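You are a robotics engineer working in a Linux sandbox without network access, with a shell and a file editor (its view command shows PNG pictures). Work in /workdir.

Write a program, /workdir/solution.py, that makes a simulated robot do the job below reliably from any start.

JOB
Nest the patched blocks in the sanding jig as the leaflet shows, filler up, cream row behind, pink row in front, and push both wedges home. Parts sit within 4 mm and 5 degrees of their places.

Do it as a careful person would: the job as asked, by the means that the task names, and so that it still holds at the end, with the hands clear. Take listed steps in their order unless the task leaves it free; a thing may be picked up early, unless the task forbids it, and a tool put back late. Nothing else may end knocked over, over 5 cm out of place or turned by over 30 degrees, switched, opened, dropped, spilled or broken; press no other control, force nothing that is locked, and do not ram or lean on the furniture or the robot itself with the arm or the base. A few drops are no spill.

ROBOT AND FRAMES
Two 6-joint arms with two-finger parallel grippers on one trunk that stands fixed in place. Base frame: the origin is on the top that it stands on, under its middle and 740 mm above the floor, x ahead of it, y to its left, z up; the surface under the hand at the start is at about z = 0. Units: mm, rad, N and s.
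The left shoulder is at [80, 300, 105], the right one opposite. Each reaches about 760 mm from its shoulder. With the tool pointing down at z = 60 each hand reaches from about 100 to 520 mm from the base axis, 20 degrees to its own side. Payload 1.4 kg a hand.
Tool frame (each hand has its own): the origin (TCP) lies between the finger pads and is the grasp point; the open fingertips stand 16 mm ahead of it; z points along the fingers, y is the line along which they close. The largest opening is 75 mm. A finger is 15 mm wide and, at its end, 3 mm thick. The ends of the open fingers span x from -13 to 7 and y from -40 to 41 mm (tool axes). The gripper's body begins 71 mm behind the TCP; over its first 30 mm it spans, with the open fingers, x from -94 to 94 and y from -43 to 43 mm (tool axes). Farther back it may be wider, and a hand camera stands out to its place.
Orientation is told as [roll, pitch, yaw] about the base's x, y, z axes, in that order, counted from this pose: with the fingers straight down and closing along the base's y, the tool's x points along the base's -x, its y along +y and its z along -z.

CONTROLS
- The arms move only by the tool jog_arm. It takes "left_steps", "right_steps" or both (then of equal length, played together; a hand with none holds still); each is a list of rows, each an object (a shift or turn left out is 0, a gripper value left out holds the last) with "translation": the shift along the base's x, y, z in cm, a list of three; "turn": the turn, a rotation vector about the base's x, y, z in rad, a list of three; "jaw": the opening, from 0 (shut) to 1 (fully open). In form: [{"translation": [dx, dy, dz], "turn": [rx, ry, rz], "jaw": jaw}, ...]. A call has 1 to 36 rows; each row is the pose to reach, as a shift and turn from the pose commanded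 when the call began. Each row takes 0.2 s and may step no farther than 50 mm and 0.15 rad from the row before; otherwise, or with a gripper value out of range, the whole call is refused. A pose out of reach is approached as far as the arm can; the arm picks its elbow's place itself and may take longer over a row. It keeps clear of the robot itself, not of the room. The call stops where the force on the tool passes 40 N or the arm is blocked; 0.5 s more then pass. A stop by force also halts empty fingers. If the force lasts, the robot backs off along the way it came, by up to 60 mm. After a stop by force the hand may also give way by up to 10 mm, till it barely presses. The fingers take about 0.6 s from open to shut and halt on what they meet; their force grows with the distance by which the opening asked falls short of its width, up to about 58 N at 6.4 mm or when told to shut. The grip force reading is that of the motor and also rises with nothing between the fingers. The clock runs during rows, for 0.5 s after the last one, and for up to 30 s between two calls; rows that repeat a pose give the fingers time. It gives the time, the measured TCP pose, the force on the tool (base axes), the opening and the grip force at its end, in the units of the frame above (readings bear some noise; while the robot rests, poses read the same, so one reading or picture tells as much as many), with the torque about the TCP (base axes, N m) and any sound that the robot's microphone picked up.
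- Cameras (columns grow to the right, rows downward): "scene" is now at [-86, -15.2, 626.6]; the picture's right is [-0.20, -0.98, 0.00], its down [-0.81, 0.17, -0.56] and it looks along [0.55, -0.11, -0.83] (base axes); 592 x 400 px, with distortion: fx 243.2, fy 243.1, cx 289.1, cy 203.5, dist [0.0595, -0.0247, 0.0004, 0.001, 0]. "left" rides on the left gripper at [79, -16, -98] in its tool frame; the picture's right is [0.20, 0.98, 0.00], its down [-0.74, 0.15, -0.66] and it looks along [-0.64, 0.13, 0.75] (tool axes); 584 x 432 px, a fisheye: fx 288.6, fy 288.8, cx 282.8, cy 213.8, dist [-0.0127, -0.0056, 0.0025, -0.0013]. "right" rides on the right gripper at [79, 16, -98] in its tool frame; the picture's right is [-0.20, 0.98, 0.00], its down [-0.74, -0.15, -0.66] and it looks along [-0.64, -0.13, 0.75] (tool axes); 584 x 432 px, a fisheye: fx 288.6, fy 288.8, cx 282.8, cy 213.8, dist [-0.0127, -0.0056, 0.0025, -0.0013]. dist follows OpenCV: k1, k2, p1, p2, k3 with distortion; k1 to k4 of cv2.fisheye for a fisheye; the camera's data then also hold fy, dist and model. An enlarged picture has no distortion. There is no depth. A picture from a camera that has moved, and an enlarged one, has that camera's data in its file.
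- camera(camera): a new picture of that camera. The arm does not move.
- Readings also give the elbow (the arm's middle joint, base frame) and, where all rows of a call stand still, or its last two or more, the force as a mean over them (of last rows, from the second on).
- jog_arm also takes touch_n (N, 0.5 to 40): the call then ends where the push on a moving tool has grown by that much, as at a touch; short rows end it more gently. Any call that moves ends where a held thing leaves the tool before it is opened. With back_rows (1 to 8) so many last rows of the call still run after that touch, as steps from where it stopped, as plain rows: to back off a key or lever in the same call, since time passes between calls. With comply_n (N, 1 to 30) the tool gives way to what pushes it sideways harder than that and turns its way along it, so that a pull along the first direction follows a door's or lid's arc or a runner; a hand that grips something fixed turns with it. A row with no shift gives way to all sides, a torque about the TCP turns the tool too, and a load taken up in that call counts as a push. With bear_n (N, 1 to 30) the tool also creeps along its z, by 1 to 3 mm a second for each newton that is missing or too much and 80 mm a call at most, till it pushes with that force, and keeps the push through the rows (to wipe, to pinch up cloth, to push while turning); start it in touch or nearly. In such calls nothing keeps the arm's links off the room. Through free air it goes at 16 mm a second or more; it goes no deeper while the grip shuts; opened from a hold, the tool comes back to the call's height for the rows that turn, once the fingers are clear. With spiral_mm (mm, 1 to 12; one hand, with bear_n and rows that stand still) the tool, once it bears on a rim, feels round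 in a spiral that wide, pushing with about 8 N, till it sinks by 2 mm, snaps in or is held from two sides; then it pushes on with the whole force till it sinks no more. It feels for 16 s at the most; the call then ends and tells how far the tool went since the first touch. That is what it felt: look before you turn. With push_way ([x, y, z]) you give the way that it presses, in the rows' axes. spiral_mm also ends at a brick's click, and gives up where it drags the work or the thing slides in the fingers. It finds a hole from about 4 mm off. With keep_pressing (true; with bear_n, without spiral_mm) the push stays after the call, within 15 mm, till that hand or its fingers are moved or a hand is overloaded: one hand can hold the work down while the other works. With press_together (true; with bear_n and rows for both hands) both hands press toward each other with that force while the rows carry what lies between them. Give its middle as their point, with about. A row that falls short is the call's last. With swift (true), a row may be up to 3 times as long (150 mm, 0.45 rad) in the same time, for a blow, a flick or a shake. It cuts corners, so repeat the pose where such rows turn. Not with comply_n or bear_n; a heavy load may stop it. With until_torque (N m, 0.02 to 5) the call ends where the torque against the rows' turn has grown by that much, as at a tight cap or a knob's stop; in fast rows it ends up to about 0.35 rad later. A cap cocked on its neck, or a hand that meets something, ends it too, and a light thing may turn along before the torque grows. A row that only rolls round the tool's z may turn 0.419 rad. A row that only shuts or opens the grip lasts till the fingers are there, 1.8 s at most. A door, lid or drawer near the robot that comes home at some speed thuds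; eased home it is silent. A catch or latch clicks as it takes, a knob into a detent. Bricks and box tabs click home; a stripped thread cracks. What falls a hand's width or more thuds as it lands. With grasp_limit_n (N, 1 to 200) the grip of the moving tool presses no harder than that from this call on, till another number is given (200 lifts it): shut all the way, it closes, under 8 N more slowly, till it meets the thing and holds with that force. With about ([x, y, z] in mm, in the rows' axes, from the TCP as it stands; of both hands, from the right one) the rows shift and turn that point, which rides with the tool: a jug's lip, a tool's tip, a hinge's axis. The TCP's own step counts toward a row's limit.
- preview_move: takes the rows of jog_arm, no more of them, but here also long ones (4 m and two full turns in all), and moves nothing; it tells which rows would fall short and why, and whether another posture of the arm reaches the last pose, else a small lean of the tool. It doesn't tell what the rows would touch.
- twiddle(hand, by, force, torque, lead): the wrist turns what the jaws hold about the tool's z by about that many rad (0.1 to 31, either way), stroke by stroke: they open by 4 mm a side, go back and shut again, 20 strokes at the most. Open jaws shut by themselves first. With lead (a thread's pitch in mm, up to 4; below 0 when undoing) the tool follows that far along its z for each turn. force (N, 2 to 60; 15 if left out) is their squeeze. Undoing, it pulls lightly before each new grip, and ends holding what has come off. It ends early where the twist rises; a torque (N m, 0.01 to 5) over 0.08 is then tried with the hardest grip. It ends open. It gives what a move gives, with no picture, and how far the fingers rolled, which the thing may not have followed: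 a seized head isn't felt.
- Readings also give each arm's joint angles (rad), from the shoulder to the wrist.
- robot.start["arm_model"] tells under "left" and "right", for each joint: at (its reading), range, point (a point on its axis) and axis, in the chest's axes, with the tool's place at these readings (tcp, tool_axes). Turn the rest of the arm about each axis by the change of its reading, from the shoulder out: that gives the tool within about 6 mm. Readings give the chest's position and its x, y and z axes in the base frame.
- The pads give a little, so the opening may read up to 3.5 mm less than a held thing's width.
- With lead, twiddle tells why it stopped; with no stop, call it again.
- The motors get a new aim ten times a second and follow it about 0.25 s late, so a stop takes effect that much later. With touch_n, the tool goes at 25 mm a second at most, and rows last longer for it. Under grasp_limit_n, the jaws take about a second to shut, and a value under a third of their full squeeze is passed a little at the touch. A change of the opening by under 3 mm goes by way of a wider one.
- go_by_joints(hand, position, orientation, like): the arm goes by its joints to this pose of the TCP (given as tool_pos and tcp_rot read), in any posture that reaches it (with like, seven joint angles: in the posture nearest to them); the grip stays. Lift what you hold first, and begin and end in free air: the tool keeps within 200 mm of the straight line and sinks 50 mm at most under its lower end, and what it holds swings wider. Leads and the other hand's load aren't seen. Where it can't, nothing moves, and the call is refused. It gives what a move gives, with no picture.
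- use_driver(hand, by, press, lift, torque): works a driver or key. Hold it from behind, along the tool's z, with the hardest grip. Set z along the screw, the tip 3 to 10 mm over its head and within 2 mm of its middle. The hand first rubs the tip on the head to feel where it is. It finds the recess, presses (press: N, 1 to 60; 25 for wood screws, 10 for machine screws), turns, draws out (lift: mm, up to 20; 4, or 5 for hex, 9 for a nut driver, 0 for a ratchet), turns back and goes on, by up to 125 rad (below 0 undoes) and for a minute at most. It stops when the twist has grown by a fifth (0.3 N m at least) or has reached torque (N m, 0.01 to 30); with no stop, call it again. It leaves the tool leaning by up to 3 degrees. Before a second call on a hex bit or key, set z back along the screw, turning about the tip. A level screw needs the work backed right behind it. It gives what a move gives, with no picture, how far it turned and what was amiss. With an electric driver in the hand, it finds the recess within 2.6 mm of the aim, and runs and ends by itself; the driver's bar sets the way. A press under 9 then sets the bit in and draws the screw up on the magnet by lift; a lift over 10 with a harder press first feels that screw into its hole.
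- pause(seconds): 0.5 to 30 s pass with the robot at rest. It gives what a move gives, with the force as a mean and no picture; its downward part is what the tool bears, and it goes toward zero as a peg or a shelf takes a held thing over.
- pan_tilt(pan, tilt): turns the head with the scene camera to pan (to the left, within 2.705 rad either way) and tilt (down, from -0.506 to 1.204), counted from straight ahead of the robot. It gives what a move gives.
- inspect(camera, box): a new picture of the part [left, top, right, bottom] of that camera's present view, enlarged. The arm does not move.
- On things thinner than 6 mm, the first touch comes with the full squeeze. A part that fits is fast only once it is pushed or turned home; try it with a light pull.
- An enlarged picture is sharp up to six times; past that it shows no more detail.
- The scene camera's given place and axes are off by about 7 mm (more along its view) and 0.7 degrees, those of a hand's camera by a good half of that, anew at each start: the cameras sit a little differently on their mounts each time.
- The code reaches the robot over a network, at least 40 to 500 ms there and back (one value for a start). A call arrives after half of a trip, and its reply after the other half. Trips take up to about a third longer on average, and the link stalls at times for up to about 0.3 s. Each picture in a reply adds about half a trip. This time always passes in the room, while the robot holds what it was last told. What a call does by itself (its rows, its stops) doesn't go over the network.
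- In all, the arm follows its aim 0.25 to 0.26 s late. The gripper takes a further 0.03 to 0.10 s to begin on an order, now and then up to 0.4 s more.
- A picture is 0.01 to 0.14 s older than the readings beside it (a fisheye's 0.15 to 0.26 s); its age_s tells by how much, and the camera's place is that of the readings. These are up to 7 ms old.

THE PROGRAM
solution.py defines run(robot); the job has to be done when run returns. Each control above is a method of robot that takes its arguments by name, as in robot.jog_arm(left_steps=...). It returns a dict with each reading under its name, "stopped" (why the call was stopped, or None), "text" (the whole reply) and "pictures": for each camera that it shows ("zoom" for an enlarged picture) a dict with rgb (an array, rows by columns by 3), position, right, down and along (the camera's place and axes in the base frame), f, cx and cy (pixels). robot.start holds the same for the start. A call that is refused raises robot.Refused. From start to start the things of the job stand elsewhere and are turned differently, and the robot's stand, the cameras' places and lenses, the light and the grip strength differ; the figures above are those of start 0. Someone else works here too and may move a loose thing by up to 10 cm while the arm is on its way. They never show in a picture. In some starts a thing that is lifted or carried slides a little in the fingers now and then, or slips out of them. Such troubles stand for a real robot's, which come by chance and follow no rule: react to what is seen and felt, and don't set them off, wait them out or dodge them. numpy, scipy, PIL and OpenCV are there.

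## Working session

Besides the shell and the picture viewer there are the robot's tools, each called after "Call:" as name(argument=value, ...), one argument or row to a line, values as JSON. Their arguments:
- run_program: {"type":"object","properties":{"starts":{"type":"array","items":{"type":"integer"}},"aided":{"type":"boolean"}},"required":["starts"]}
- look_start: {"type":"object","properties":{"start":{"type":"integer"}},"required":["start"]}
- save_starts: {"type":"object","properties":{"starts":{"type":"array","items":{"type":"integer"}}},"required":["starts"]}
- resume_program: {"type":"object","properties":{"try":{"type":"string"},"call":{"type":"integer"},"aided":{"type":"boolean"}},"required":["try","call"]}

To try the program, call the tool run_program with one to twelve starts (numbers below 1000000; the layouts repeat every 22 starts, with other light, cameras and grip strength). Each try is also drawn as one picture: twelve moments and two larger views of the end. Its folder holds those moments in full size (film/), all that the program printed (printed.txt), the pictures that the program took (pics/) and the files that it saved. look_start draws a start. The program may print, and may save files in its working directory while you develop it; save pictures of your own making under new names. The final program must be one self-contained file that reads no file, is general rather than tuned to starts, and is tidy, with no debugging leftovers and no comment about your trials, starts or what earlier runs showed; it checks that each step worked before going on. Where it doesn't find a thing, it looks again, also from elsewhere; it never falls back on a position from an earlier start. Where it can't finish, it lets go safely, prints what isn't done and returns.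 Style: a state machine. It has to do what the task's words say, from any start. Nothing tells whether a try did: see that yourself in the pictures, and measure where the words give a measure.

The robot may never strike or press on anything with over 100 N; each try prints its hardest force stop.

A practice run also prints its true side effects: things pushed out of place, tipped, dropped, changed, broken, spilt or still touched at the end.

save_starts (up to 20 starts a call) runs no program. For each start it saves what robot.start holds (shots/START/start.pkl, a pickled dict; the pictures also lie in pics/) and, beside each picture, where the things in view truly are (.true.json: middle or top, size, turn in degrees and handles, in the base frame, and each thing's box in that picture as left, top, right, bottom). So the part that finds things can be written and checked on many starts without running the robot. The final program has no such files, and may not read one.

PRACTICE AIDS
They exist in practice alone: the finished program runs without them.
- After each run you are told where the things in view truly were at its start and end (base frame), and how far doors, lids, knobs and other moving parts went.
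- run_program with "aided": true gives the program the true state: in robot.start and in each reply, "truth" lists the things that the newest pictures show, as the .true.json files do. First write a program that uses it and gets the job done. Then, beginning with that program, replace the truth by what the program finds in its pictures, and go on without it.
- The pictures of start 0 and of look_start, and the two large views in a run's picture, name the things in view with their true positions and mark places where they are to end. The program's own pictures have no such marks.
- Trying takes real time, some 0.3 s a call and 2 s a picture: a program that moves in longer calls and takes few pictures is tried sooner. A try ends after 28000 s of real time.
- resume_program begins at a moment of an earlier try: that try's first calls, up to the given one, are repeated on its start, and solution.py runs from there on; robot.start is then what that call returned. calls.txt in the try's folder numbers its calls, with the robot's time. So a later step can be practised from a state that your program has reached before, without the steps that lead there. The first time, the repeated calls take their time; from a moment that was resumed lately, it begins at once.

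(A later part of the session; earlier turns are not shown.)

```bash
cd /workdir && sed -n 1,330p src/g_plan.py
```

```text
from f_scene import *


# ---------------------------------------------------------------- planning

LEANS = np.arange(-50, 51, 5) * DEG
RADII = (None, 400, 300, 210, 170)  # at which a hand may swing round its arm's base; None is its own
EASINGS = np.array(sorted(lattice(np.arange(0, 200, 10), np.arange(7) * -0.07), key=lambda way: way @ [1, -400]))
CARRY = 44.0            # height of a carried part's underside
OVER_JIG = 57.0         # the same above the jig
TILT = 60 * DEG         # an overturned part that is let go so far tilted sinks onto its next face
UNDER_HAND = lattice(np.arange(-70, 71, 20), np.arange(-130, -20, 20), [4])     # the room that the hand then needs
HOVER = 1.2             # a part is let go this far above the board, so that it slides freely till then


def lowest_at(tool, z):
    """The tool, raised or lowered so that the lowest point of its fingers is at that height."""
    return raised(tool, z - apply(tool, FINGERS[1].corners)[:, 2].min())


class Grip:
    """A way to hold a part: the tool's pose in the part's frame, and how awkward that is."""

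    def __init__(self, shape, station, bite, flip, lean):
        x, y, self.width, off_centre = station
        pads = shift(x, y) @ turn(z=flip) @ turn(y=lean) @ DOWN
        self.pose, self.bite = lowest_at(pads @ shift(1.5, 0, 4 - TIP), shape.height - bite), bite
        self.cost = off_centre + (lean / (25 * DEG)) ** 2


# Stations are x and y on the part, its width there, and a cost for being off its middle.
STATIONS = {BLOCK: [(0, 0, 35.8, 0)], BAR: [(x, 0, 20, abs(x) / 30) for x in (0, -35, 35, -70, 70)],
            WEDGE: [(42, 0, 38, 0), (8, 8.2, 21.7, 1)]}
BITES = {BLOCK: (8.5, 16), BAR: (12, 13), WEDGE: (10, 14)}      # how far down the fingers hold: in the jig, elsewhere
STATIONS |= {shape: [(0, 0, 2 * shape.high[1] + 0.5, 0)] for shape in sum(OVERTURNED.values(), [])}
BITES |= {shape: (max(9, shape.height - 20),) * 2 for shape in sum(OVERTURNED.values(), [])}


@cache
def grips_on(shape, deep=False, aside=0.0):
    return [Grip(shape, (x + aside, *rest), BITES[shape][deep], flip, lean)
            for x, *rest in STATIONS[shape] for flip in (0, np.pi) for lean in LEANS]


def overshot(slide):
    """The slide, lengthened by what the joints' friction and play swallow."""
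    length = np.linalg.norm(slide)
    return slide * (1 + min(1.0, 1.5 / length)) if length else slide


def parked_tool(side):
    return from_polar(side, [2.4 * side, 335, 125, 0, 0, -0.15])


def parked_body(side):
    return hand_of(parked_tool(side), WIDEST) + links_of(side, joints_for(side, parked_tool(side)))


def within_reach(arm, place):
    """The polar place, drawn toward the middle of the arm's reach and leant outward as far as it needs."""
    drawn = place + EASINGS @ [[0, np.sign(380 - place[1]), 0, 0, 0, 0], [0, 0, 0, 0, np.sin(place[3]), np.cos(place[3])]]
    return drawn[np.argmax(arm.room(from_polar(arm.side, drawn)) > 0.05)]


def above(arm, tool, height):
    return from_polar(arm.side, within_reach(arm, polar(arm.side, raised(tool, height))))


def drawn_in(arm, tool):
    """The tool, shifted toward the arm's base by the few mm that it may be out of reach."""
    tools = from_polar(arm.side, polar(arm.side, tool) - np.outer(np.arange(10), [0, 1, 0, 0, 0, 0]))
    return tools[np.argmax(arm.room(tools) > 0.015)]


def polar_line(side, a, b):
    count = int(np.abs((b - a) * [max(a[1], b[1]), 1, 1, 200, 200, 200]).max() / 18) + 1
    return list(from_polar(side, np.linspace(a, b, count + 1)[1:]))


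def mishaps(poses, tools, height, angle=12 * DEG):
    """How many of the poses lie near each of the tool poses, within that height and that angle."""
    count = np.zeros(np.shape(tools)[:-2])
    for pose in poses:
        offsets = (tools - pose)[..., :3, 3] / [20, 20, height]
        cosine = ((tools * pose)[..., :3, :3].sum((-1, -2)) - 1) / 2
        count += (np.linalg.norm(offsets, axis=-1) < 1) & (cosine > np.cos(angle))
    return count


def is_clear(arm, tools, opening, obstacles, margin, held=None):
    """Whether the arm reaches all the poses and keeps off the obstacles and off the robot itself."""
    tools = np.asarray(tools)
    if arm.room(tools).min() < min(0.025, 0.025 + margin / 100) or margin > 0 and mishaps(arm.barred, tools, 20).any():
        return False
    hand = hand_of(np.eye(4), opening)
    fingers = np.vstack([thing.skin() for thing in hand[:2] + [held] * bool(held)])
    body = np.vstack([thing.skin() for thing in hand[2:]])
    for points, gap in ((fingers, margin), (body, margin + 4)):
        if clearance(swept(tools, points), obstacles, gap) < gap:
            return False
    links, gap = [links_of(arm.side, q) for q in arm.joints(tools)], margin + 8
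    if clearance(np.vstack([link.skin() for own in links for link in own[1:]]), obstacles + STAND, gap) < gap:
        return False
    whole = np.vstack([fingers, body])
    return all(clearance(apply(tool, whole), STAND, 30) >= margin + 5 and
               clearance(apply(tool, whole), own[:2], 30) >= margin + 13
               for tool, own in zip(arm.on_stand(tools), links))


def route(arm, start, goal, opening, obstacles, held=None, radii=RADII, margin=5):
    """Legs that lead up, round the arm's base and down to the goal; a held part stays level if it can."""
    @cache
    def leg(p, q):
        return polar_line(arm.side, np.array(p), np.array(q))

    @cache
    def is_free(p, q, gap):
        return is_clear(arm, leg(p, q), opening, obstacles, gap, held)

    a, b = tuple(polar(arm.side, start)), tuple(polar(arm.side, goal))
    for height in max(a[2], b[2], 0 if held else 90) + np.array([0, 18, 45, 100, 180]):
        up, over = (tuple(within_reach(arm, np.r_[end[:2], height, end[3:]])) for end in (a, b))
        if not all(is_free(*span) for span in ((over, over, margin), (up, up, margin), (a, up, -4), (over, b, 0))):
            continue
        turnings = (up[3:], over[3:]), (over[3:], over[3:]), (up[3:], up[3:]), ((a[3], 0, 0), (b[3], 0, 0))
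        for (early, late), radius in product(turnings, radii):
            marks = [up, (a[0], radius or up[1], height, *early), (b[0], radius or over[1], height, *late), over]
            spans = list(zip(marks, marks[1:]))
            if all(arm.room(leg(*span)).min() > 0.025 for span in spans) and all(
                    is_free(*span, margin) for span in spans):
                return [leg(p, q) for p, q in [(a, up), *spans, (over, b)] if p != q] or [[goal]]
    return None


def grip_costs(arm, poses, grips, lift):
    """How awkward each grip is on a part at each of the poses; infinite where the arm can't."""
    tools = np.asarray(poses)[..., None, :, :] @ np.array([grip.pose for grip in grips])
    room = np.minimum(arm.room(tools), arm.room(raised(tools, lift)))
    from_mast = np.linalg.norm((tools @ [-30, 0, -100, 1])[..., :2] - STAND[0].pose[:2, 3], axis=-1)
    costs = 0.06 / np.maximum(room, 0.06) + [grip.cost / 2 for grip in grips] + np.clip((170 - from_mast) / 12, 0, 4)
    costs += 3 * mishaps(arm.shunned, tools, 150) + 7 * mishaps(arm.barred, tools, 60)
    costs += 2.5 * mishaps(arm.barred, tools, 60, np.pi / 2)
    return np.where((room > 0.06) & (costs < 9), costs, np.inf)


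class Transfer:
    """One part taken by one arm to a goal: a place in the jig, or a spot on the table."""

    def __init__(self, arm, part, grip, goal, place=None):
        self.arm, self.part, self.grip, self.goal, self.place = arm, part, grip, goal, place
        self.tilts = goal is not None and goal[2, 2] < np.cos(TILT / 2)
        self.opening = grip.width + 16
        self.release = grip.width + (6 if self.tilts or place and place.push else 13)

    def way_in(self):
        """The tool's poses from where it looks at the part down to where it grips."""
        tool = self.part.pose @ self.grip.pose
        return [above(self.arm, tool, CARRY), raised(tool, self.grip.bite + 6), tool]

    def way_down(self):
        """The tool's poses from where it looks at the goal down to where it lets go."""
        tool = self.goal @ (inverse(self.arm.held.pose) if self.arm.held else self.grip.pose)
        if not self.place:
            tool = max(tool, lowest_at(tool, 3), key=lambda pose: pose[2, 3])
        return [raised(tool, OVER_JIG - BOARD if self.place else CARRY), tool]


class Stroke:
    """Shut fingers that come down on or beside a part and slide it: to a place in the jig, or along the table."""

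    def __init__(self, arm, part, tools, place=None):
        self.arm, self.part, self.place = arm, part, place
        self.relative = [inverse(part.pose) @ tool for tool in tools]

    def tools(self):
        return [self.part.pose @ pose for pose in self.relative]


STROKE_LENGTHS = np.arange(10, 101, 5)
STROKE_WAYS = np.array([apply(turn(z=angle), [1, 0, 0]) for angle in np.arange(24) * 15 * DEG])
STROKE_AXES = np.array([turn(z=swing) @ turn(y=-lean) @ turn(z=twist) @ DOWN for swing, lean, twist in lattice(
    np.r_[0, 25, -25] * DEG, np.r_[0, 10, -10, 20, -20, 30, -30, 40:76:5] * DEG, [np.pi / 2, -np.pi / 2, 0])
    if not swing or lean >= 40 * DEG])
STEEP = -np.cos(66 * DEG)   # fingers that point down less than this don't get behind anything
BLADE = np.vstack([finger.rim[finger.rim[:, 2] > -12] for finger in FINGERS.values()])


class TopContact:
    """A point on a part's top (in its frame), on which a finger bears to drag it along. It may well slip."""

    trust, gap, depths = 0.1, 0.0, (0.3,)

    def __init__(self, point, normal):
        self.point, self.normal = point, normal

    @classmethod
    def all_for(cls, shape, way):
        spots = shape.inside[(shape.gap(shape.inside) < -5) & (np.abs(shape.inside[:, 0]) < 45)]
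        return cls.steady(shape, way, spots, 0 * spots)

    @classmethod
    def steady(cls, shape, way, spots, normals):
        """Of the spots at which the part will neither spin nor tip, the most central and the foremost."""
        spots = spots * [1, 1, 0] + [0, 0, shape.height]
        aside = np.abs(np.cross(spots - shape.inside.mean(0), way)[:, 2])
        fit = np.flatnonzero((aside < 16) & (shape.gap(spots + 20 * way - [0, 0, 5]) < 0))
        chosen = (fit[aside[fit].argmin()], fit[(spots[fit] @ way).argmax()]) if len(fit) else ()
        return [cls(spots[k], normals[k]) for k in chosen]

    def suits(self, pointing, outward):
        return True

    def pressed(self, tool):
        """The tool, aimed so much lower that the soft arm keeps the touch; it is softer the more the tool leans."""
        return raised(tool, -18 + 12 * tool[2, 2] ** 2)

    def starts(self, pose, bearing):
        """Tool poses, the most upright first, with the shut fingers just short of the contact."""
        point, outward, starts = apply(pose, self.point), pose[:3, :3] @ self.normal, []
        for axes, depth in product(turn(z=bearing) @ STROKE_AXES, self.depths):
            if self.suits(axes[:3, 2], outward):
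                tool = raised(axes, point[2] - depth - apply(axes, BLADE)[:, 2].min())
                low = apply(tool, BLADE)
                low = low[low[:, 2] < point[2]]
                front = np.average(low, 0, np.exp((low.mean(0) - low) @ outward / 1.5))
                starts.append(shift(*(point - front + self.gap * outward)[:2]) @ tool)
        return np.reshape(starts, (-1, 4, 4))


class EdgeContact(TopContact):
    """A point on a part's far edge, on which a leaning finger bears with its tip just beyond it."""

    trust, gap = 0.7, 2.5

    @classmethod
    def all_for(cls, shape, way):
        behind = (shape.weights == 1) & (shape.sides[:, 1] @ way < -0.5)
        return cls.steady(shape, way, shape.points[behind], shape.sides[behind, 1])

    def suits(self, pointing, outward):
        return pointing @ outward > 0.4 and pointing[2] < STEEP


class SideContact(TopContact):
    """A point on a part's side, behind its middle, at which a finger pushes."""

    trust, gap, depths = 1.0, 5.0, (16, 9)

    @classmethod
    def all_for(cls, shape, way):
        for aside in (0, 5, -5):
            ray = shape.inside.mean(0) + aside * np.cross(way, [0, 0, 1]) - np.outer(np.arange(0, 200, 0.5), way)
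            point = ray[np.argmax(shape.gap(ray) > 0)]
            normal = (shape.gap(point + 3 * np.eye(3)) - shape.gap(point - 3 * np.eye(3))) / 6
            if normal @ way < -0.82:
                yield cls(np.r_[point[:2], shape.height], normal * [1, 1, 0])

    def suits(self, pointing, outward):
        return pointing[2] < STEEP

    def pressed(self, tool):
        return raised(tool, -3)


class Planner:
    """Chooses which arm takes which part, and how."""

    def __init__(self, scene):
        self.scene, self.arms = scene, scene.rig.arms

    def next_move(self, places):
        """The move that comes next on the way to filling the first of the places that are left."""
        scene, place = self.scene, places[0]
        for part in scene.parts:
            if scene.is_lined_up(part, place) and (move := self.push(part, place)):
                return move
        astray = [part for part in scene.spare() if not scene.is_loose(part)
                  and not any(scene.is_lined_up(part, later) for later in places[1:])]
        for part in sorted(astray, key=lambda part: apart(scene.on_jig(part), place.pose)[0]):
            if move := part.kind == place.kind and self.direct(part, place) or self.staged(part):
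                return move
        if len(places) > len(PLACES) - 3 and (move := self.gathering(places)):
            return move
        parts = [part for part in scene.parts if part.kind == place.kind and scene.is_loose(part)]
        parts = self.ranked(parts, [later for later in places if later.kind == place.kind])
        for plan, part in product((self.direct, self.staged), parts):
            if move := plan(part, place):
                return move
        parts.sort(key=lambda part: self.hardship(part, part.pose))
        return next(filter(None, map(self.easing, parts)), None)

    def obstacles(self, arm, but=None):
        return self.scene.obstacles(but) + parked_body(-arm.side)

    def goals(self, place):
        goal = self.scene.jig.pose @ place.release
        return [goal, goal @ turn(z=np.pi)] if place.kind == "bar" else [goal]

    def can_come(self, arm, tool, opening):
        return route(arm, parked_tool(arm.side), tool, opening, self.obstacles(arm))

    def can_pick(self, move):
        """Whether the fingers get down beside the part; narrows their opening as far as that needs."""
        hover, near, tool = move.way_in()
        for play, margin in ((16, 2), (10, 1.5), (5, 0.3)):
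            move.opening = move.grip.width + play
            if is_clear(move.arm, line(hover, near, 15) + line(near, tool, 8), move.opening,
                        self.obstacles(move.arm, move.part), margin):
                return True
        return False

    def can_put(self, move, margin=0.3):
        """Whether the fingers get down at the goal; they push a part that is a little off back into its place."""
        homes = {self.scene.occupant(place): self.scene.jig.pose @ place.pose for place in PLACES}
        obstacles = [thing.at(homes.get(thing, thing.pose)) for thing in self.obstacles(move.arm, move.part)]
        return is_clear(move.arm, line(*move.way_down(), 15), move.release, obstacles, margin)

    def can_carry(self, move):
        held = move.part.at(inverse(move.grip.pose))
        return self.can_come(move.arm, move.way_in()[0], move.opening) and route(
            move.arm, move.way_in()[0], move.way_down()[0], move.grip.width, self.obstacles(move.arm, move.part), held)

    def direct_ways(self, part, place):
        """The transfers of the part straight to the place that the arms reach, with their costs, best first."""
        grips, ways = grips_on(part.shape, aside=place.aside), []
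        for arm in self.arms if part.shape.is_upright else ():
            for goal in self.goals(place):
                costs = grip_costs(arm, part.pose, grips, 16) + grip_costs(arm, goal, grips, OVER_JIG - BOARD)
                ways += [(cost, Transfer(arm, part, grip, goal, place)) for cost, grip in zip(costs, grips) if cost < 9]
        return sorted(ways, key=lambda way: way[0])
```

```bash
cd /workdir && sed -n 331,600p src/g_plan.py
```

```text
    def ranked(self, parts, places):
        """The parts in the order that suits the first place, given that the others need parts too."""
        if len(parts) < 2:
            return parts
        costs = np.array([[min([cost for cost, _ in self.direct_ways(part, place)], default=4) for place in places]
                          for part in parts]).clip(0, 4)

        def total(k):
            rest = np.delete(costs, k, 0)[:, 1:]
            return costs[k, 0] + rest[linear_sum_assignment(rest)].sum()

        return [parts[k] for k in sorted(range(len(parts)), key=total)]

    def direct(self, part, place):
        fit = (move for _, move in self.direct_ways(part, place) if self.can_pick(move) and self.can_put(move))
        return next((move for move, _ in zip(fit, range(3)) if self.can_carry(move)), None)

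    def free_spots(self, part, keep_free=()):
        """Poses on the table where the part would lie well clear of everything."""
        spots = lattice(np.arange(-420, 61, 35), np.arange(-490, 491, 35), np.arange(12) * 30 * DEG)
        poses = np.array([self.scene.jig.pose @ planar(*spot) for spot in spots])
        points = swept(poses, part.shape.foot)
        free = apply(inverse(self.scene.jig.pose), points)[:, 0] > -480
        for thing in self.scene.things(but=part) + STAND + list(keep_free):
            near = np.flatnonzero(np.linalg.norm(points - thing.pose[:3, 3], axis=1) < thing.shape.radius + 40)
            free[near] &= thing.gap(points[near]) > (45 if thing in STAND else 30)
        return poses[free.reshape(len(poses), -1).all(1)]

    def staged(self, part, place=None, keep_free=()):
        """A transfer to a handy spot on the table; with a place, to one from which it goes there directly.

        An overturned part is tilted over its lower edge there.
        """
        spots = self.free_spots(part, keep_free)
        costs = np.linalg.norm(spots[:, :3, 3] - part.pose[:3, 3], axis=1) / 400 + self.hardship(part, spots) / 25
        if not part.shape.is_upright:
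            costs = costs + (20 - self.gaps(part, spots, UNDER_HAND, 20)) / 5 + 3 * ~self.scene.overlooks(spots)
            place, spots = None, spots @ shift(y=part.shape.low[1]) @ turn(x=TILT) @ shift(y=-part.shape.low[1])
        if place:
            costs = costs + self.onward_costs(part, spots, place)
        grips = grips_on(part.shape, self.scene.is_loose(part))
        ways = []
        for arm in self.arms:
            picks = grip_costs(arm, part.pose, grips, 22)
            usable = [k for k in np.argsort(picks) if picks[k] < 9]
            usable = (k for k in usable if self.can_pick(Transfer(arm, part, grips[k], None)))
            for k, _ in zip(usable, range(6)):
                totals = costs + picks[k] + grip_costs(arm, spots, grips[k:k + 1], CARRY)[:, 0]
                ways += [(totals[n], Transfer(arm, part, grips[k], spots[n])) for n in np.argsort(totals)[:12]]
        for cost, move in sorted(ways, key=lambda way: way[0])[:30]:
            if cost < np.inf and self.can_put(move) and (not place or self.leads_on(move, place)) and self.can_carry(move):
                return move
        return None

    def onward_costs(self, part, spots, place):
        grips, costs = grips_on(part.shape, aside=place.aside), np.full(len(spots), np.inf)
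        for arm in self.arms:
            for goal in self.goals(place):
                puts = grip_costs(arm, goal, grips, OVER_JIG - BOARD)
                usable = (k for k in np.argsort(puts)
                          if puts[k] < 9 and self.can_put(Transfer(arm, part, grips[k], goal, place)))
                for k, _ in zip(usable, range(4)):
                    costs = np.minimum(costs, puts[k] + 2 * grip_costs(arm, spots, grips[k:k + 1], CARRY)[:, 0])
        return costs

    def leads_on(self, move, place):
        """Whether the part could go straight to the place after the transfer."""
        pose, move.part.pose = move.part.pose, move.goal
        onward = self.direct(move.part, place)
        move.part.pose = pose
        return onward

    def unloading(self, move):
        """The transfer, turned toward a spot on the table that suits the way the part is held now."""
        arm = move.arm
        spots = self.free_spots(move.part, keep_free=[move.part.at(move.goal)])
        tools = spots @ inverse(arm.held.pose)
        costs = np.linalg.norm(spots[:, :3, 3] - arm.tool[:3, 3], axis=1) + 100 * np.abs(
            arm.joints(tools)[:, 5] - arm.joints(arm.tool)[5])
        costs[~(np.minimum(arm.room(tools), arm.room(raised(tools, CARRY))) > 0.08)] = np.inf
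        for k in np.argsort(costs)[:20]:
            new = Transfer(arm, move.part, move.grip, spots[k])
            if self.can_put(new) and route(arm, arm.tool, new.way_down()[0], arm.opening, self.obstacles(arm), arm.held):
                return new
        return None

    # ------------------------------------------------------------ parts that the fingers don't get round

    def nearest_arm(self, part):
        return min(self.arms, key=lambda arm: np.linalg.norm(part.pose[:3, 3] - arm_base(arm.side)))

    def distance(self, part):
        return np.linalg.norm(part.pose[:3, 3] - arm_base(self.nearest_arm(part).side))

    def gaps(self, part, poses, points, limit):
        """For the part at each of the poses, how far these points of it are from all else, up to the limit."""
        points = swept(poses.reshape(-1, 4, 4), np.array(points, float))
        gaps = np.full(len(points), float(limit))
        for thing in self.scene.things(but=part) + STAND:
            near = np.linalg.norm(points - thing.pose[:3, 3], axis=1) < thing.shape.radius + limit
            if near.any():
                gaps[near] = np.minimum(gaps[near], thing.gap(points[near]))
        return gaps.reshape(*poses.shape[:-2], -1).min(-1)

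    def hardship(self, part, poses):
        """About how many mm the part lacks, at each of the poses, to lie where fingers easily get round it."""
        offsets = poses[..., None, :3, 3] - [arm_base(arm.side) for arm in self.arms]
        radius = np.linalg.norm(offsets, axis=-1)
        lengthwise = np.abs((offsets * poses[..., None, :3, 0]).sum(-1)) / radius
        reach = np.maximum(radius - 460 - 150 * lengthwise, 200 - radius).clip(0) + 0.2 * np.abs(radius - 340)
        x, y, width, _ = STATIONS[part.shape][0]
        beside = self.gaps(part, poses, [(x, y + side * (width / 2 + 6), 20) for side in (1, -1)], 12)
        return reach.min(-1) + 4 * (12 - beside) + 0.5 * (110 - self.gaps(part, poses, [(x, y, 150)], 110))

    def lane(self, part):
        """The part at poses along the straight way into the nearest arm's easy reach."""
        offset, radius = part.pose[:3, 3] - arm_base(self.nearest_arm(part).side), self.distance(part)
        easy = np.clip(radius + np.clip(340 - radius, -70, 70), 230, 520)
        end = shift(*offset * (easy / radius - 1)) @ part.pose
        return [part.at(pose) for pose in [part.pose] + line(part.pose, end, 25)]

    def gathering(self, places):
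        """A move that fetches a far part while the jig is still low enough to reach over."""
        far = [part for part in self.scene.parts if self.scene.is_loose(part) and self.distance(part) > 570]
        lanes = {part: self.lane(part) for part in far}
        for part in sorted(far, key=self.distance):
            place = next((place for place in places[::-1] if place.kind == part.kind), None)
            keep_free = [thing for other in far if other is not part for thing in lanes[other]]
            if move := self.staged(part, place, keep_free) or self.staged(part, None, keep_free) or self.easing(part):
                return move
        return None

    def easing(self, part):
        """A move that makes a part easier to pick up: another one is taken out of its way, or it is slid."""
        lane = self.lane(part)
        points = np.vstack([thing.skin() for thing in lane])
        blockers = [other for other in self.scene.parts
                    if other is not part and self.scene.is_loose(other) and other.least_gap(points, 22) < 22]
        blockers.sort(key=lambda other: self.hardship(other, other.pose))
        for other in blockers:
            if move := self.staged(other, keep_free=lane):
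                return move
        return next(filter(None, map(self.stroke, [part] + blockers)), None)

    def stroke(self, part):
        """The stroke that is likeliest to leave a loose part handier."""
        poses = part.pose @ np.array([[shift(*length * way) for length in STROKE_LENGTHS] for way in STROKE_WAYS])
        gains = self.hardship(part, part.pose) - self.hardship(part, poses) - 0.05 * STROKE_LENGTHS
        gaps = self.gaps(part, poses, part.shape.foot, 10)
        gains[np.maximum.accumulate(gaps < self.gaps(part, part.pose, part.shape.foot, 10) - 1, axis=1)] = 0
        options = [(gain.max() * contact.trust, contact, way, STROKE_LENGTHS[gain.argmax()])
                   for gain, way in zip(gains, STROKE_WAYS) if gain.max() > 5
                   for kind in (SideContact, EdgeContact, TopContact) for contact in kind.all_for(part.shape, way)]
        strokes = (self.stroke_for(part, *option[1:]) for option in sorted(options, key=lambda option: -option[0]))
        return next(filter(None, strokes), None)

    def stroke_for(self, part, contact, way, length):
        arm = self.nearest_arm(part)
        starts = contact.starts(part.pose, polar(arm.side, part.pose @ DOWN)[0])
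        ends = shift(*(length + contact.gap) * (part.pose[:3, :3] @ way)) @ starts
        usable = (np.minimum(arm.room(starts), arm.room(ends)) > 0.026) & (mishaps(arm.shunned, starts, 150) < 2)
        obstacles = self.obstacles(arm, part)
        pairs = (pair for pair in zip(starts[usable], ends[usable]) if is_clear(arm, pair, 0, obstacles, 2))
        for (start, end), _ in zip(pairs, range(5)):
            hover = above(arm, start, 35)
            down = line(hover, raised(start, 20), 10) + line(raised(start, 20), start, 10)
            if is_clear(arm, down + line(start, end, 15), 0, obstacles, 2) and is_clear(
                    arm, down, 0, [part], -1) and self.can_come(arm, hover, 0):
                stroke = Stroke(arm, part, [hover, contact.pressed(start), contact.pressed(end)])
                stroke.expected = part.pose @ shift(*length * way); stroke.top = type(contact).__name__[:-7]  #dev
                return stroke
        return None

    def viewpoints(self):
        """Arms and tool poses from which a hand's camera sees spots worth a look, with those spots, best first."""
        scene, found = self.scene, []
        for arm in self.arms:
            for bearing, radius, twist in lattice(np.arange(-1.2, 2.3, 0.35), [250, 400], [-1.4, -0.7, 0, 0.7, 1.4]):
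                tool = from_polar(arm.side, [bearing * arm.side, radius, 120, twist, 0, 0])
                rays = apply(inverse(tool @ arm.mount), scene.cells)
                seen = (np.abs(rays[:, 0]) < 0.7 * rays[:, 2]) & (np.abs(rays[:, 1] / rays[:, 2] + 0.05) < 0.3)
                seen &= np.linalg.norm(rays, axis=1) < 380
                if scene.unseen[seen].sum() > 0.4:
                    found.append((arm, tool, seen))
        return sorted(found, key=lambda view: -scene.unseen[view[2]].sum())

    # ------------------------------------------------------------ the last millimetres

    def entry(self, move):
        """The poses through which a held part goes from above the jig to its goal."""
        goal, place = move.goal, move.place
        if place.kind == "bar":
            end = -np.sign(goal[:3, 0] @ move.arm.tool[:3, 0])      # the end that the camera sees goes in first
            aside = np.zeros(3) if place.push else (self.scene.jig.pose @ place.pose - goal)[:3, 3]
            marks = ((-4.5, OVER_JIG - 3, 2), (-4.5, 30, 2), (4, 30, 2), (3, BOARD + 6, 0), (0, BOARD + HOVER, 0))
            poses = [shift(*aside) @ goal @ shift(x * end, 0, z - BOARD) @ turn(y=tilt * DEG * end) for x, z, tilt in marks]
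            return poses + [shift(*overshot(-aside)) @ poses[-1]]
        if place.kind == "wedge":
            return [raised(goal, OVER_JIG - BOARD), raised(goal, HOVER)]
        movable = [part for part in self.scene.parts if apart(part.pose, goal)[0] < 60 + part.shape.radius]
        outline = apply(goal, BLOCK.rim[BLOCK.rim[:, 2] == FOOT] + [0, 0, 8])
        offsets = lattice(np.arange(-8, 8.1, 0.5), np.arange(-8, 8.1, 0.5), [0]) @ goal[:3, :3].T
        points = outline + offsets[:, None]
        from_parts = np.min([part.gap(points).min(1) for part in movable] + [np.full(len(offsets), 9)], axis=0)
        from_jig, far = self.scene.jig.gap(points).min(1), np.linalg.norm(offsets, axis=1)
        upper = offsets[np.argmax(np.minimum(from_parts, 3.5) - 0.15 * far)]
        lower = offsets[np.argmax(np.minimum(np.minimum(from_jig, 2.5), from_parts + 1.8) - 0.15 * far)]
        trace("entry", upper @ self.scene.jig.pose[:3, :3], lower @ self.scene.jig.pose[:3, :3], np.max(np.minimum(from_parts, 3.5)))  #dev
        past, home = upper + overshot(lower - upper), lower + overshot(-lower) + self.scene.jig.pose[:3, 0]
        marks = ((upper, OVER_JIG - 3), (upper, FENCE + 2), (past, FENCE + 2),
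                 (lower, BOARD + 10), (home, BOARD + 10), (home, BOARD + HOVER))
        return [shift(*offset[:2], z - BOARD) @ goal for offset, z in marks]

    def push(self, part, place):
        """The stroke that pushes a lined-up part to its place."""
        way = np.r_[place.push, 0.0]
        home = place.pose[:3, 3] + {BAR: (-10, 0, 0), WEDGE: (-2, -50, 0)}[part.shape]
        return self.shove(part, home, way, -(self.scene.miss(part, place.pose)[:3] @ way), place)

    def unjamming(self, bar):
        """The stroke that pushes a bar's end off the rail before which it is caught, if it is."""
        out, other = sorted(apply(self.scene.on_jig(bar), [(-171, 0, 0), (171, 0, 0)]), key=lambda end: end[0])
        way = np.array([0, np.sign(other[1]), 0])
        return other[0] - out[0] > 8 and self.shove(bar, out + 12 * way - [2, 0, 0], way, 14)

    def shove(self, part, home, way, length, place=None):
        """The stroke that takes a point on the part's side that far along a way to its home (jig's frame)."""
        ways, across = [], turn(z=np.arctan2(way[1], way[0]) + np.pi / 2)
        for flip, lean, side_lean in lattice([0, np.pi], LEANS[2:-2], [0, -15 * DEG, 15 * DEG]):
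            tips = shift(*home) @ across @ turn(z=flip) @ turn(y=lean) @ turn(x=side_lean)
            tool = lowest_at(tips @ DOWN @ shift(1.5, 0, 6 - TIP), BOARD + 7)
            before, end = (self.scene.jig.pose @ shift(*way * mm) @ tool for mm in (-length - 11, -5))
            tools = [raised(before, 34), before, end]
            for arm in self.arms:
                room = arm.room(tools).min()
                if room > 0.06:
                    ways.append((0.06 / room + (lean ** 2 + 4 * side_lean ** 2) / (25 * DEG) ** 2, arm, tools))
        for _, arm, tools in sorted(ways, key=lambda way: way[0]):
            if is_clear(arm, line(*tools[:2], 10), 0, self.obstacles(arm), 1) and is_clear(
                    arm, line(*tools[1:], 10), 0, self.obstacles(arm, part), 1) and self.can_come(arm, tools[0], 0):
                return Stroke(arm, part, tools, place)
        return None
```

```bash
cd /workdir && cat src/h_job.py
```

```text
from g_plan import *


# ---------------------------------------------------------------- the job, as a state machine

SQUEEZE, TOUCH, PUSH = 40.0, 12.0, 22.0     # N
DRAW = 30.0                                 # N; the friction of a nearly straight elbow reads as a large force
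OVERSHOOT = {BAR: 28.0, WEDGE: 17.0}        # how far the soft arm is aimed beyond a push's end
HIGHEST = {BLOCK: 11, BAR: 5, WEDGE: 9}     # how far above the board a part may at most be let go
PATIENCE, MOST_STEPS = 10, 90               # troubles without progress; steps in all


class Job:
    """Each state does one step, checks it, and returns the next state."""

    def __init__(self, robot):
        self.rig = Rig(robot)
        self.scene = Scene(self.rig)
        self.planner = Planner(self.scene)
        self.move = None
        self.trained = False
        self.pushed, self.pushes = set(), []    # places pushed home since the rows last changed; all pushes
        self.troubles = self.steps = self.most_filled = self.tries = self.searches = 0

    def run(self):
        state = self.calibrate
        while state:
            trace("STATE", state.__name__)  #dev
            try:
                state = state()
            except Trouble as trouble:
                arm = self.move and self.move.arm
                self.note_trouble(trouble, arm, arm and arm.tool)
                state = self.recover if self.troubles <= PATIENCE + 2 else self.let_go

    def note_trouble(self, trouble, arm=None, tool=None):
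        """Tells of a step that failed, and makes the arm shun the pose at which it did."""
        print(f"trouble: {trouble}")
        trace("TROUBLE", trouble)  #dev
        self.troubles += 1
        if arm:
            arm.shunned.append(tool)

    # ------------------------------------------------------------ moves that the states share

    def travel(self, arm, goal, opening=None):
        obstacles = self.scene.obstacles() + self.rig.other(arm).body()
        span = arm.opening if opening is None else opening
        radii = RADII if self.scene.jig else (210,)
        for margin, stops in product((9, 4, 0), [[]] if arm.held else [[], [parked_tool(arm.side)]]):
            ways = [route(arm, a, b, span, obstacles, arm.held, radii, margin)
                    for a, b in zip([arm.tool] + stops, stops + [goal])]
            if all(ways):
                arm.local_error = np.zeros(6)
                arm.go(sum(ways, []), opening, pace=0.7 if arm.held else 1.0)
                return
        raise Trouble(f"the {arm.name} arm has no free way")

    def park(self, *arms):
        for arm in arms:
            if apart(arm.tool, parked_tool(arm.side))[0] > 60:
                self.travel(arm, parked_tool(arm.side), min(arm.opening, 50))

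    def come_over(self, arm, part, hover, opening):
        """Brings the hand to where hover() says, and makes sure by sight that the part is under it."""
        self.park(self.rig.other(arm))
        self.travel(arm, hover(), opening)
        seen = False
        for slack in (1, 1.5, 3):
            found = self.scene.track([self.scene.look(arm, sure=False, moved=part)], part)
            seen = seen if found is None else found
            if not seen:
                self.scene.forget(part)
                raise Trouble(f"the {NAMES[part.kind]} is not where it was")
            distance, angle = apart(arm.tool, hover())
            if distance < 6 * slack and angle < 4 * DEG * slack:
                return
            arm.go([[hover()]], pace=0.5)
        raise Trouble(f"the hand doesn't get over the {NAMES[part.kind]}")

    def holds(self, arm):
        return abs(arm.opening - self.move.grip.width + 1) < 4.5

    def check_hold(self, arm):
        if not self.holds(arm):
            raise Trouble(f"the {NAMES[self.move.part.kind]} is not between the fingers")

    # ------------------------------------------------------------ getting to know the bench

    def calibrate(self):
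        for arm in self.rig.arms:
            if not arm.find_mount():
                raise Trouble(f"the {arm.name} hand's camera doesn't show the fingers")
        return self.survey

    def survey(self):
        self.move = None
        self.park(*self.rig.arms)
        if not self.scene.survey():
            self.rig.call("pan_tilt", pan=(0.0, 0.6, -0.6)[self.troubles % 3], tilt=0.95)
            raise Trouble("the jig is not in sight")
        self.searches = 0
        return self.search if self.trained else self.train

    def train(self):
        """Each hand looks at the bench from a few sides, which shows how its arm's readings err."""
        self.trained = True
        for arm in self.rig.arms:
            self.park(self.rig.other(arm))
            bearing, radius = polar(arm.side, self.scene.jig.pose @ shift(-90))[:2]
            for swing, nearer, twist in ((0, 210, 0), (-0.3, 110, 1.0), (0.3, 110, -1.0)):
                tool = from_polar(arm.side, [bearing + swing, np.clip(radius - nearer, 240, 420), 115, twist, 0, 0])
                if self.planner.can_come(arm, tool, WIDEST):
                    self.travel(arm, tool, WIDEST)
                    self.scene.look(arm, sure=False)
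        return self.search

    def search(self):
        """Looks with a hand's camera for parts that the head's camera didn't find."""
        if len(self.scene.parts) < len(PLACES) and self.searches < 10:
            for arm, tool, seen in self.planner.viewpoints()[:25]:
                if self.planner.can_come(arm, tool, WIDEST):
                    self.searches += 1
                    self.scene.unseen[seen] = 0
                    self.park(self.rig.other(arm))
                    self.travel(arm, tool, WIDEST)
                    self.scene.look_for_parts(arm)
                    return self.search
        return self.choose

    # ------------------------------------------------------------ choosing the next step

    def places_left(self):
        return [place for place in PLACES if not self.scene.occupant(place) or place.push and place not in self.pushed]

    def is_spent(self):
        return self.troubles >= PATIENCE or self.steps > MOST_STEPS

    def choose(self):
        places = self.places_left()
        if len(PLACES) - len(places) > self.most_filled:
            self.most_filled, self.troubles = len(PLACES) - len(places), 0
        self.steps += 1
        if not places or self.is_spent():
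            return self.review
        if self.scene.changed:
            return self.survey
        self.move, self.tries = None, 0
        return self.begin(self.planner.next_move(places), f"no part in sight can be brought to be the {places[0].name}")

    def begin(self, move, otherwise):
        if not move:
            raise Trouble(otherwise)
        self.move = move
        if isinstance(move, Stroke):
            state = self.push if move.place else self.slide
        else:
            state = self.carry if move.arm.held else self.approach
        trace("PLAN", move.place and move.place.name, getattr(move, "top", state.__name__), move.arm.name, move.part.kind, xyw(self.scene.on_jig(move.part)), *([polar(move.arm.side, t) for t in move.tools()[1:]] + [xyw(inverse(self.scene.jig.pose) @ getattr(move, "expected", move.part.pose))] if isinstance(move, Stroke) else [xyw(inverse(self.scene.jig.pose) @ move.goal), move.opening, polar(move.arm.side, move.part.pose @ move.grip.pose), polar(move.arm.side, move.goal @ move.grip.pose)]))  #dev
        return state

    # ------------------------------------------------------------ moving a part

    def approach(self):
        move = self.move
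        self.come_over(move.arm, move.part, lambda: move.way_in()[0], max(move.opening, 50))
        return self.grasp

    def grasp(self):
        move, arm = self.move, self.move.arm
        hover, near, tool = move.way_in()
        arm.go([[near]], move.opening, pace=0.5)
        arm.go([[tool]], pace=0.3, touch_n=TOUCH)
        if arm.tool[2, 3] > tool[2, 3] + 1.8:
            arm.go([[raised(tool, tool[2, 3] - arm.tool[2, 3])]], pace=0.3, touch_n=TOUCH)
        if arm.tool[2, 3] > tool[2, 3] + 3.5:
            raise Trouble(f"the fingers don't get down beside the {NAMES[move.part.kind]}")
        arm.set_jaw(0, grasp_limit_n=SQUEEZE)
        self.check_hold(arm)
        self.scene.parts.remove(move.part)
        arm.held, arm.gripped = move.part.at(inverse(arm.tool) @ move.part.pose), inverse(move.grip.pose)
        if move.place and apart(move.part.pose, move.goal)[0] < 12 and not move.place.push:
            return self.adjust
        arm.go([[near], [hover]], pace=0.4)
        self.check_hold(arm)
        arm.snap(self.scene.things())
        return self.carry

    def carry(self):
        move, arm = self.move, self.move.arm
        self.travel(arm, move.way_down()[0])
        self.check_hold(arm)
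        return self.seat if move.place else self.tip_over if move.tilts else self.set_down

    def set_down(self):
        move, arm = self.move, self.move.arm
        self.scene.look(arm, sure=False)
        tool = move.way_down()[1]
        arm.go([[raised(tool, 10)]], pace=0.5)
        arm.move([[raised(tool, -1)]], pace=0.3, touch_n=TOUCH)
        self.check_hold(arm)
        if arm.tool[2, 3] > tool[2, 3] + 6:
            raise Trouble(f"something lies under the {NAMES[move.part.kind]}")
        return self.release

    def tip_over(self):
        """Stands the tilted part on its edge and draws the fingers from under it; the survey tells how it lies."""
        move, arm = self.move, self.move.arm
        self.scene.look(arm, sure=False)
        tool = move.way_down()[1]
        arm.go([[raised(tool, 14)]], pace=0.5)
        arm.move([[raised(tool, -8)]], pace=0.2, touch_n=TOUCH)
        trace("TIP", step_between(tool, arm.tool) * U, step_between(arm.aim, arm.reading) * U)  #dev
        self.check_hold(arm)
        self.scene.lose(arm)
        arm.relax(move.release)
        back = shift(*move.goal[:3, 2] * (move.grip.bite + 22)) @ arm.tool
        arm.go([[back], [above(arm, back, 50)]], pace=0.3)
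        return self.survey

    def seat(self):
        """Lowers the held part into the jig, past one edge at a time, till it hangs just over the board."""
        move, arm = self.move, self.move.arm
        self.tries += 1
        if self.tries > 5:
            raise Trouble(f"the {move.place.name} doesn't go in")
        self.scene.look(arm)
        if not self.planner.can_put(move, margin=-3.5):
            raise Trouble(f"the {NAMES[move.part.kind]} has slid too far in the fingers")
        poses = self.planner.entry(move)
        tools = [pose @ inverse(arm.held.pose) for pose in poses]
        distance, angle = apart(arm.tool, tools[0])
        arm.go([[tools[0]]], pace=0.4)
        if distance > 16 or angle > 4 * DEG:
            return self.seat
        arm.move([[tool] for tool in tools[1:]], pace=0.3, touch_n=TOUCH)
        self.check_hold(arm)
        return self.adjust

    def adjust(self):
        """Looks whether the held part is down in its place, and slides it by what it is off."""
        move, arm = self.move, self.move.arm
        foot, highest = move.part.shape.foot, HIGHEST[move.part.shape]
        for slides in range(4):
            self.scene.look(arm)
            misses = apply(arm.load.pose, foot) - apply(move.goal, foot)
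            off, up = np.linalg.norm(misses[:, :2], axis=1).max(), misses[:, 2].max()
            trace("SEAT", self.tries, slides, step_between(inverse(self.scene.jig.pose) @ move.goal, self.scene.on_jig(arm.load)) * U)  #dev
            if off < 2.3 + slides and up < (highest if slides else 4.5):
                return self.release
            if off > 12 or up > 1.5 * highest or slides == 3:
                break
            tool = shift(*arm.lead(2)[:2]) @ move.way_down()[1]
            arm.move([[raised(arm.tool, 3)], [raised(tool, max(up, HOVER) + 3)]], pace=0.3, touch_n=TOUCH)
            arm.move([[raised(tool, HOVER)]], pace=0.3, touch_n=TOUCH)
            self.check_hold(arm)
        arm.go([[raised(arm.tool, OVER_JIG - arm.load.pose[2, 3])]], pace=0.3)
        self.check_hold(arm)
        return self.seat

    def release(self):
        move, arm = self.move, self.move.arm
        move.part.pose = levelled(arm.load.pose, self.scene.floor_at(arm.load.pose))
        high = arm.load.pose[2, 3] > BOARD + 4
        self.scene.put_down(move.part)
        arm.held = None
        if move.place and move.place.kind != "wedge":
            self.pushed.clear()
        arm.relax(move.release)
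        arm.go([[raised(arm.tool, move.grip.bite + 8)], [above(arm, arm.tool, 38)]], pace=0.5)
        return self.press if high and move.part.shape is BLOCK else self.verify

    def press(self):
        """Presses down a block that was let go high, in case it hangs between its neighbours."""
        move, arm = self.move, self.move.arm
        tool = raised(move.part.pose @ move.grip.pose, move.grip.bite)
        arm.set_jaw(0)
        arm.move([[raised(tool, 14)], [raised(tool, -5)]], pace=0.3, touch_n=TOUCH)
        trace("PRESSED", step_between(tool, arm.tool) * U)  #dev
        arm.go([[raised(tool, 12)], [above(arm, tool, 30)]], pace=0.4)
        arm.set_jaw(move.release)
        return self.verify

    def verify(self):
        move, arm = self.move, self.move.arm
        if not self.scene.track([self.scene.look(arm, sure=False, moved=move.part)], move.part):
            raise Trouble(f"the {NAMES[move.part.kind]} doesn't lie where it was put")
        return self.choose

    def slide(self):
        """Slides a part with shut fingers."""
        move, arm = self.move, self.move.arm
        self.come_over(arm, move.part, lambda: move.tools()[0], 0)
        start, end = (drawn_in(arm, tool) for tool in move.tools()[1:])
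        self.scene.forget(move.part)
        arm.move([[raised(start, 30)], [start]], pace=0.3, touch_n=TOUCH)
        arm.move([line(start, end, 3)], pace=0.2, touch_n=DRAW)
        arm.go([[raised(arm.tool, 20)], [above(arm, arm.tool, 45)]], pace=0.4)
        return self.follow

    def follow(self):
        """Surveys the bench, and checks that the slid part has left its spot."""
        move, state = self.move, self.survey()
        start, end = move.tools()[1:]
        if any(apart(part.pose, move.part.pose)[0] < apart(start, end)[0] / 5 for part in self.scene.parts):
            self.note_trouble(f"the {NAMES[move.part.kind]} didn't follow the fingers", move.arm, start)
        else:
            self.troubles = 0
        return state

    def push(self):
        move, arm, place = self.move, self.move.arm, self.move.place
        hover, before, end = move.tools()
        self.come_over(arm, move.part, lambda: hover, 0)
        way = self.scene.jig.pose[:3, :2] @ place.push
        beyond = OVERSHOOT[move.part.shape] + min(16, 8 * self.pushes.count(place))
        self.pushes.append(place)
        arm.go([[hover], [before]], pace=0.3, touch_n=TOUCH)
        arm.move([line(before, shift(*beyond * way) @ end, 10)], pace=0.3, touch_n=PUSH)
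        trace("PUSHED", (arm.tool[:3, 3] - end[:3, 3]) @ way, step_between(end, arm.tool) * U)  #dev
        short = max(0, (end[:3, 3] - arm.tool[:3, 3]) @ way)
        back = shift(*-(short + 4) * way) @ end
        arm.go([[back], [raised(back, 25)], [above(arm, back, 45)]], pace=0.4)
        move.part.pose = shift(*-short * way) @ self.scene.jig.pose @ place.pose
        self.scene.confirm([self.scene.look(arm, sure=False, moved=move.part)], move.part)
        if self.scene.occupant(place):
            self.pushed.add(place)
            return self.inspect if place is FRONT_BAR else self.choose
        if place is FRONT_BAR:
            return self.unjam
        raise Trouble(f"the {place.name} is not home")

    def unjam(self):
        bar = self.move.part
        self.troubles += 1
        self.inspect()
        return self.begin(bar in self.scene.parts and self.planner.unjamming(bar), "the front bar is not home")

    def inspect(self):
        """Checks closely with the head's camera how the parts sit in the jig."""
        self.move = None
        self.park(*self.rig.arms)
        self.scene.inspect()
        trace("INSPECT", [tuple(np.round((self.scene.miss(q, p.pose) * U)[[0, 1, 5]], 1).tolist()) for p in PLACES for q in self.scene.parts if q.kind == p.kind and np.linalg.norm(self.scene.miss(q, p.pose)[:3]) < 20])  #dev
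        return self.choose

    # ------------------------------------------------------------ mending and ending

    def recover(self):
        """Lifts the hands clear, sets down what is held, and starts over from a fresh look."""
        for arm in self.rig.arms:
            if arm.held and arm.opening < 8:
                self.scene.lose(arm)
            if not arm.held and 3 < arm.opening < WIDEST - 20 and self.move and arm is self.move.arm:
                arm.relax(arm.opening + 6)
            if arm.tool[2, 3] < 85:
                arm.move([[raised(arm.tool, 15)], [above(arm, arm.tool, 40)]], pace=0.4)
            if arm.held:
                state = self.begin(self.planner.unloading(self.move), "there is no spot to set the part down")
                return self.shed if arm.askew or not self.holds(arm) else state
        return self.survey if all(arm.mount is not None for arm in self.rig.arms) else self.calibrate

    def shed(self):
        """Lowers a part that hangs askew in the fingers till it rests on the table."""
        move, arm = self.move, self.move.arm
        hover, tool = move.way_down()
        self.travel(arm, above(arm, hover, 35))
        arm.move([[hover], [tool]], pace=0.3, touch_n=TOUCH)
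        self.scene.lose(arm)
        arm.relax(move.release + 8)
        arm.go([[above(arm, arm.tool, 50)]], pace=0.3)
        return self.survey

    def review(self):
        self.inspect()
        scene = self.scene
        self.pushed -= {place for place in WEDGES if not scene.is_home(place)}
        if self.places_left() and not self.is_spent():
            self.troubles += 1
            return self.search
        return self.report

    def let_go(self):
        """Lowers what is still held till it rests, opens the fingers and lifts the hands."""
        for arm in self.rig.arms:
            with suppress(Trouble):
                if arm.held:
                    arm.move([[raised(arm.tool, -arm.load.pose[2, 3])]], pace=0.3, touch_n=TOUCH)
                    arm.held = None
                    arm.relax(arm.opening + 10)
                arm.move([[above(arm, arm.tool, max(0, 100 - arm.tool[2, 3]))]], pace=0.4)
        return self.report

    def report(self):
        left = [place.name for place in PLACES if not self.scene.is_home(place)]
        print("not done: " + ", ".join(left) if left else "done: all parts sit in their places")


def run(robot):
    Job(robot).run()
```

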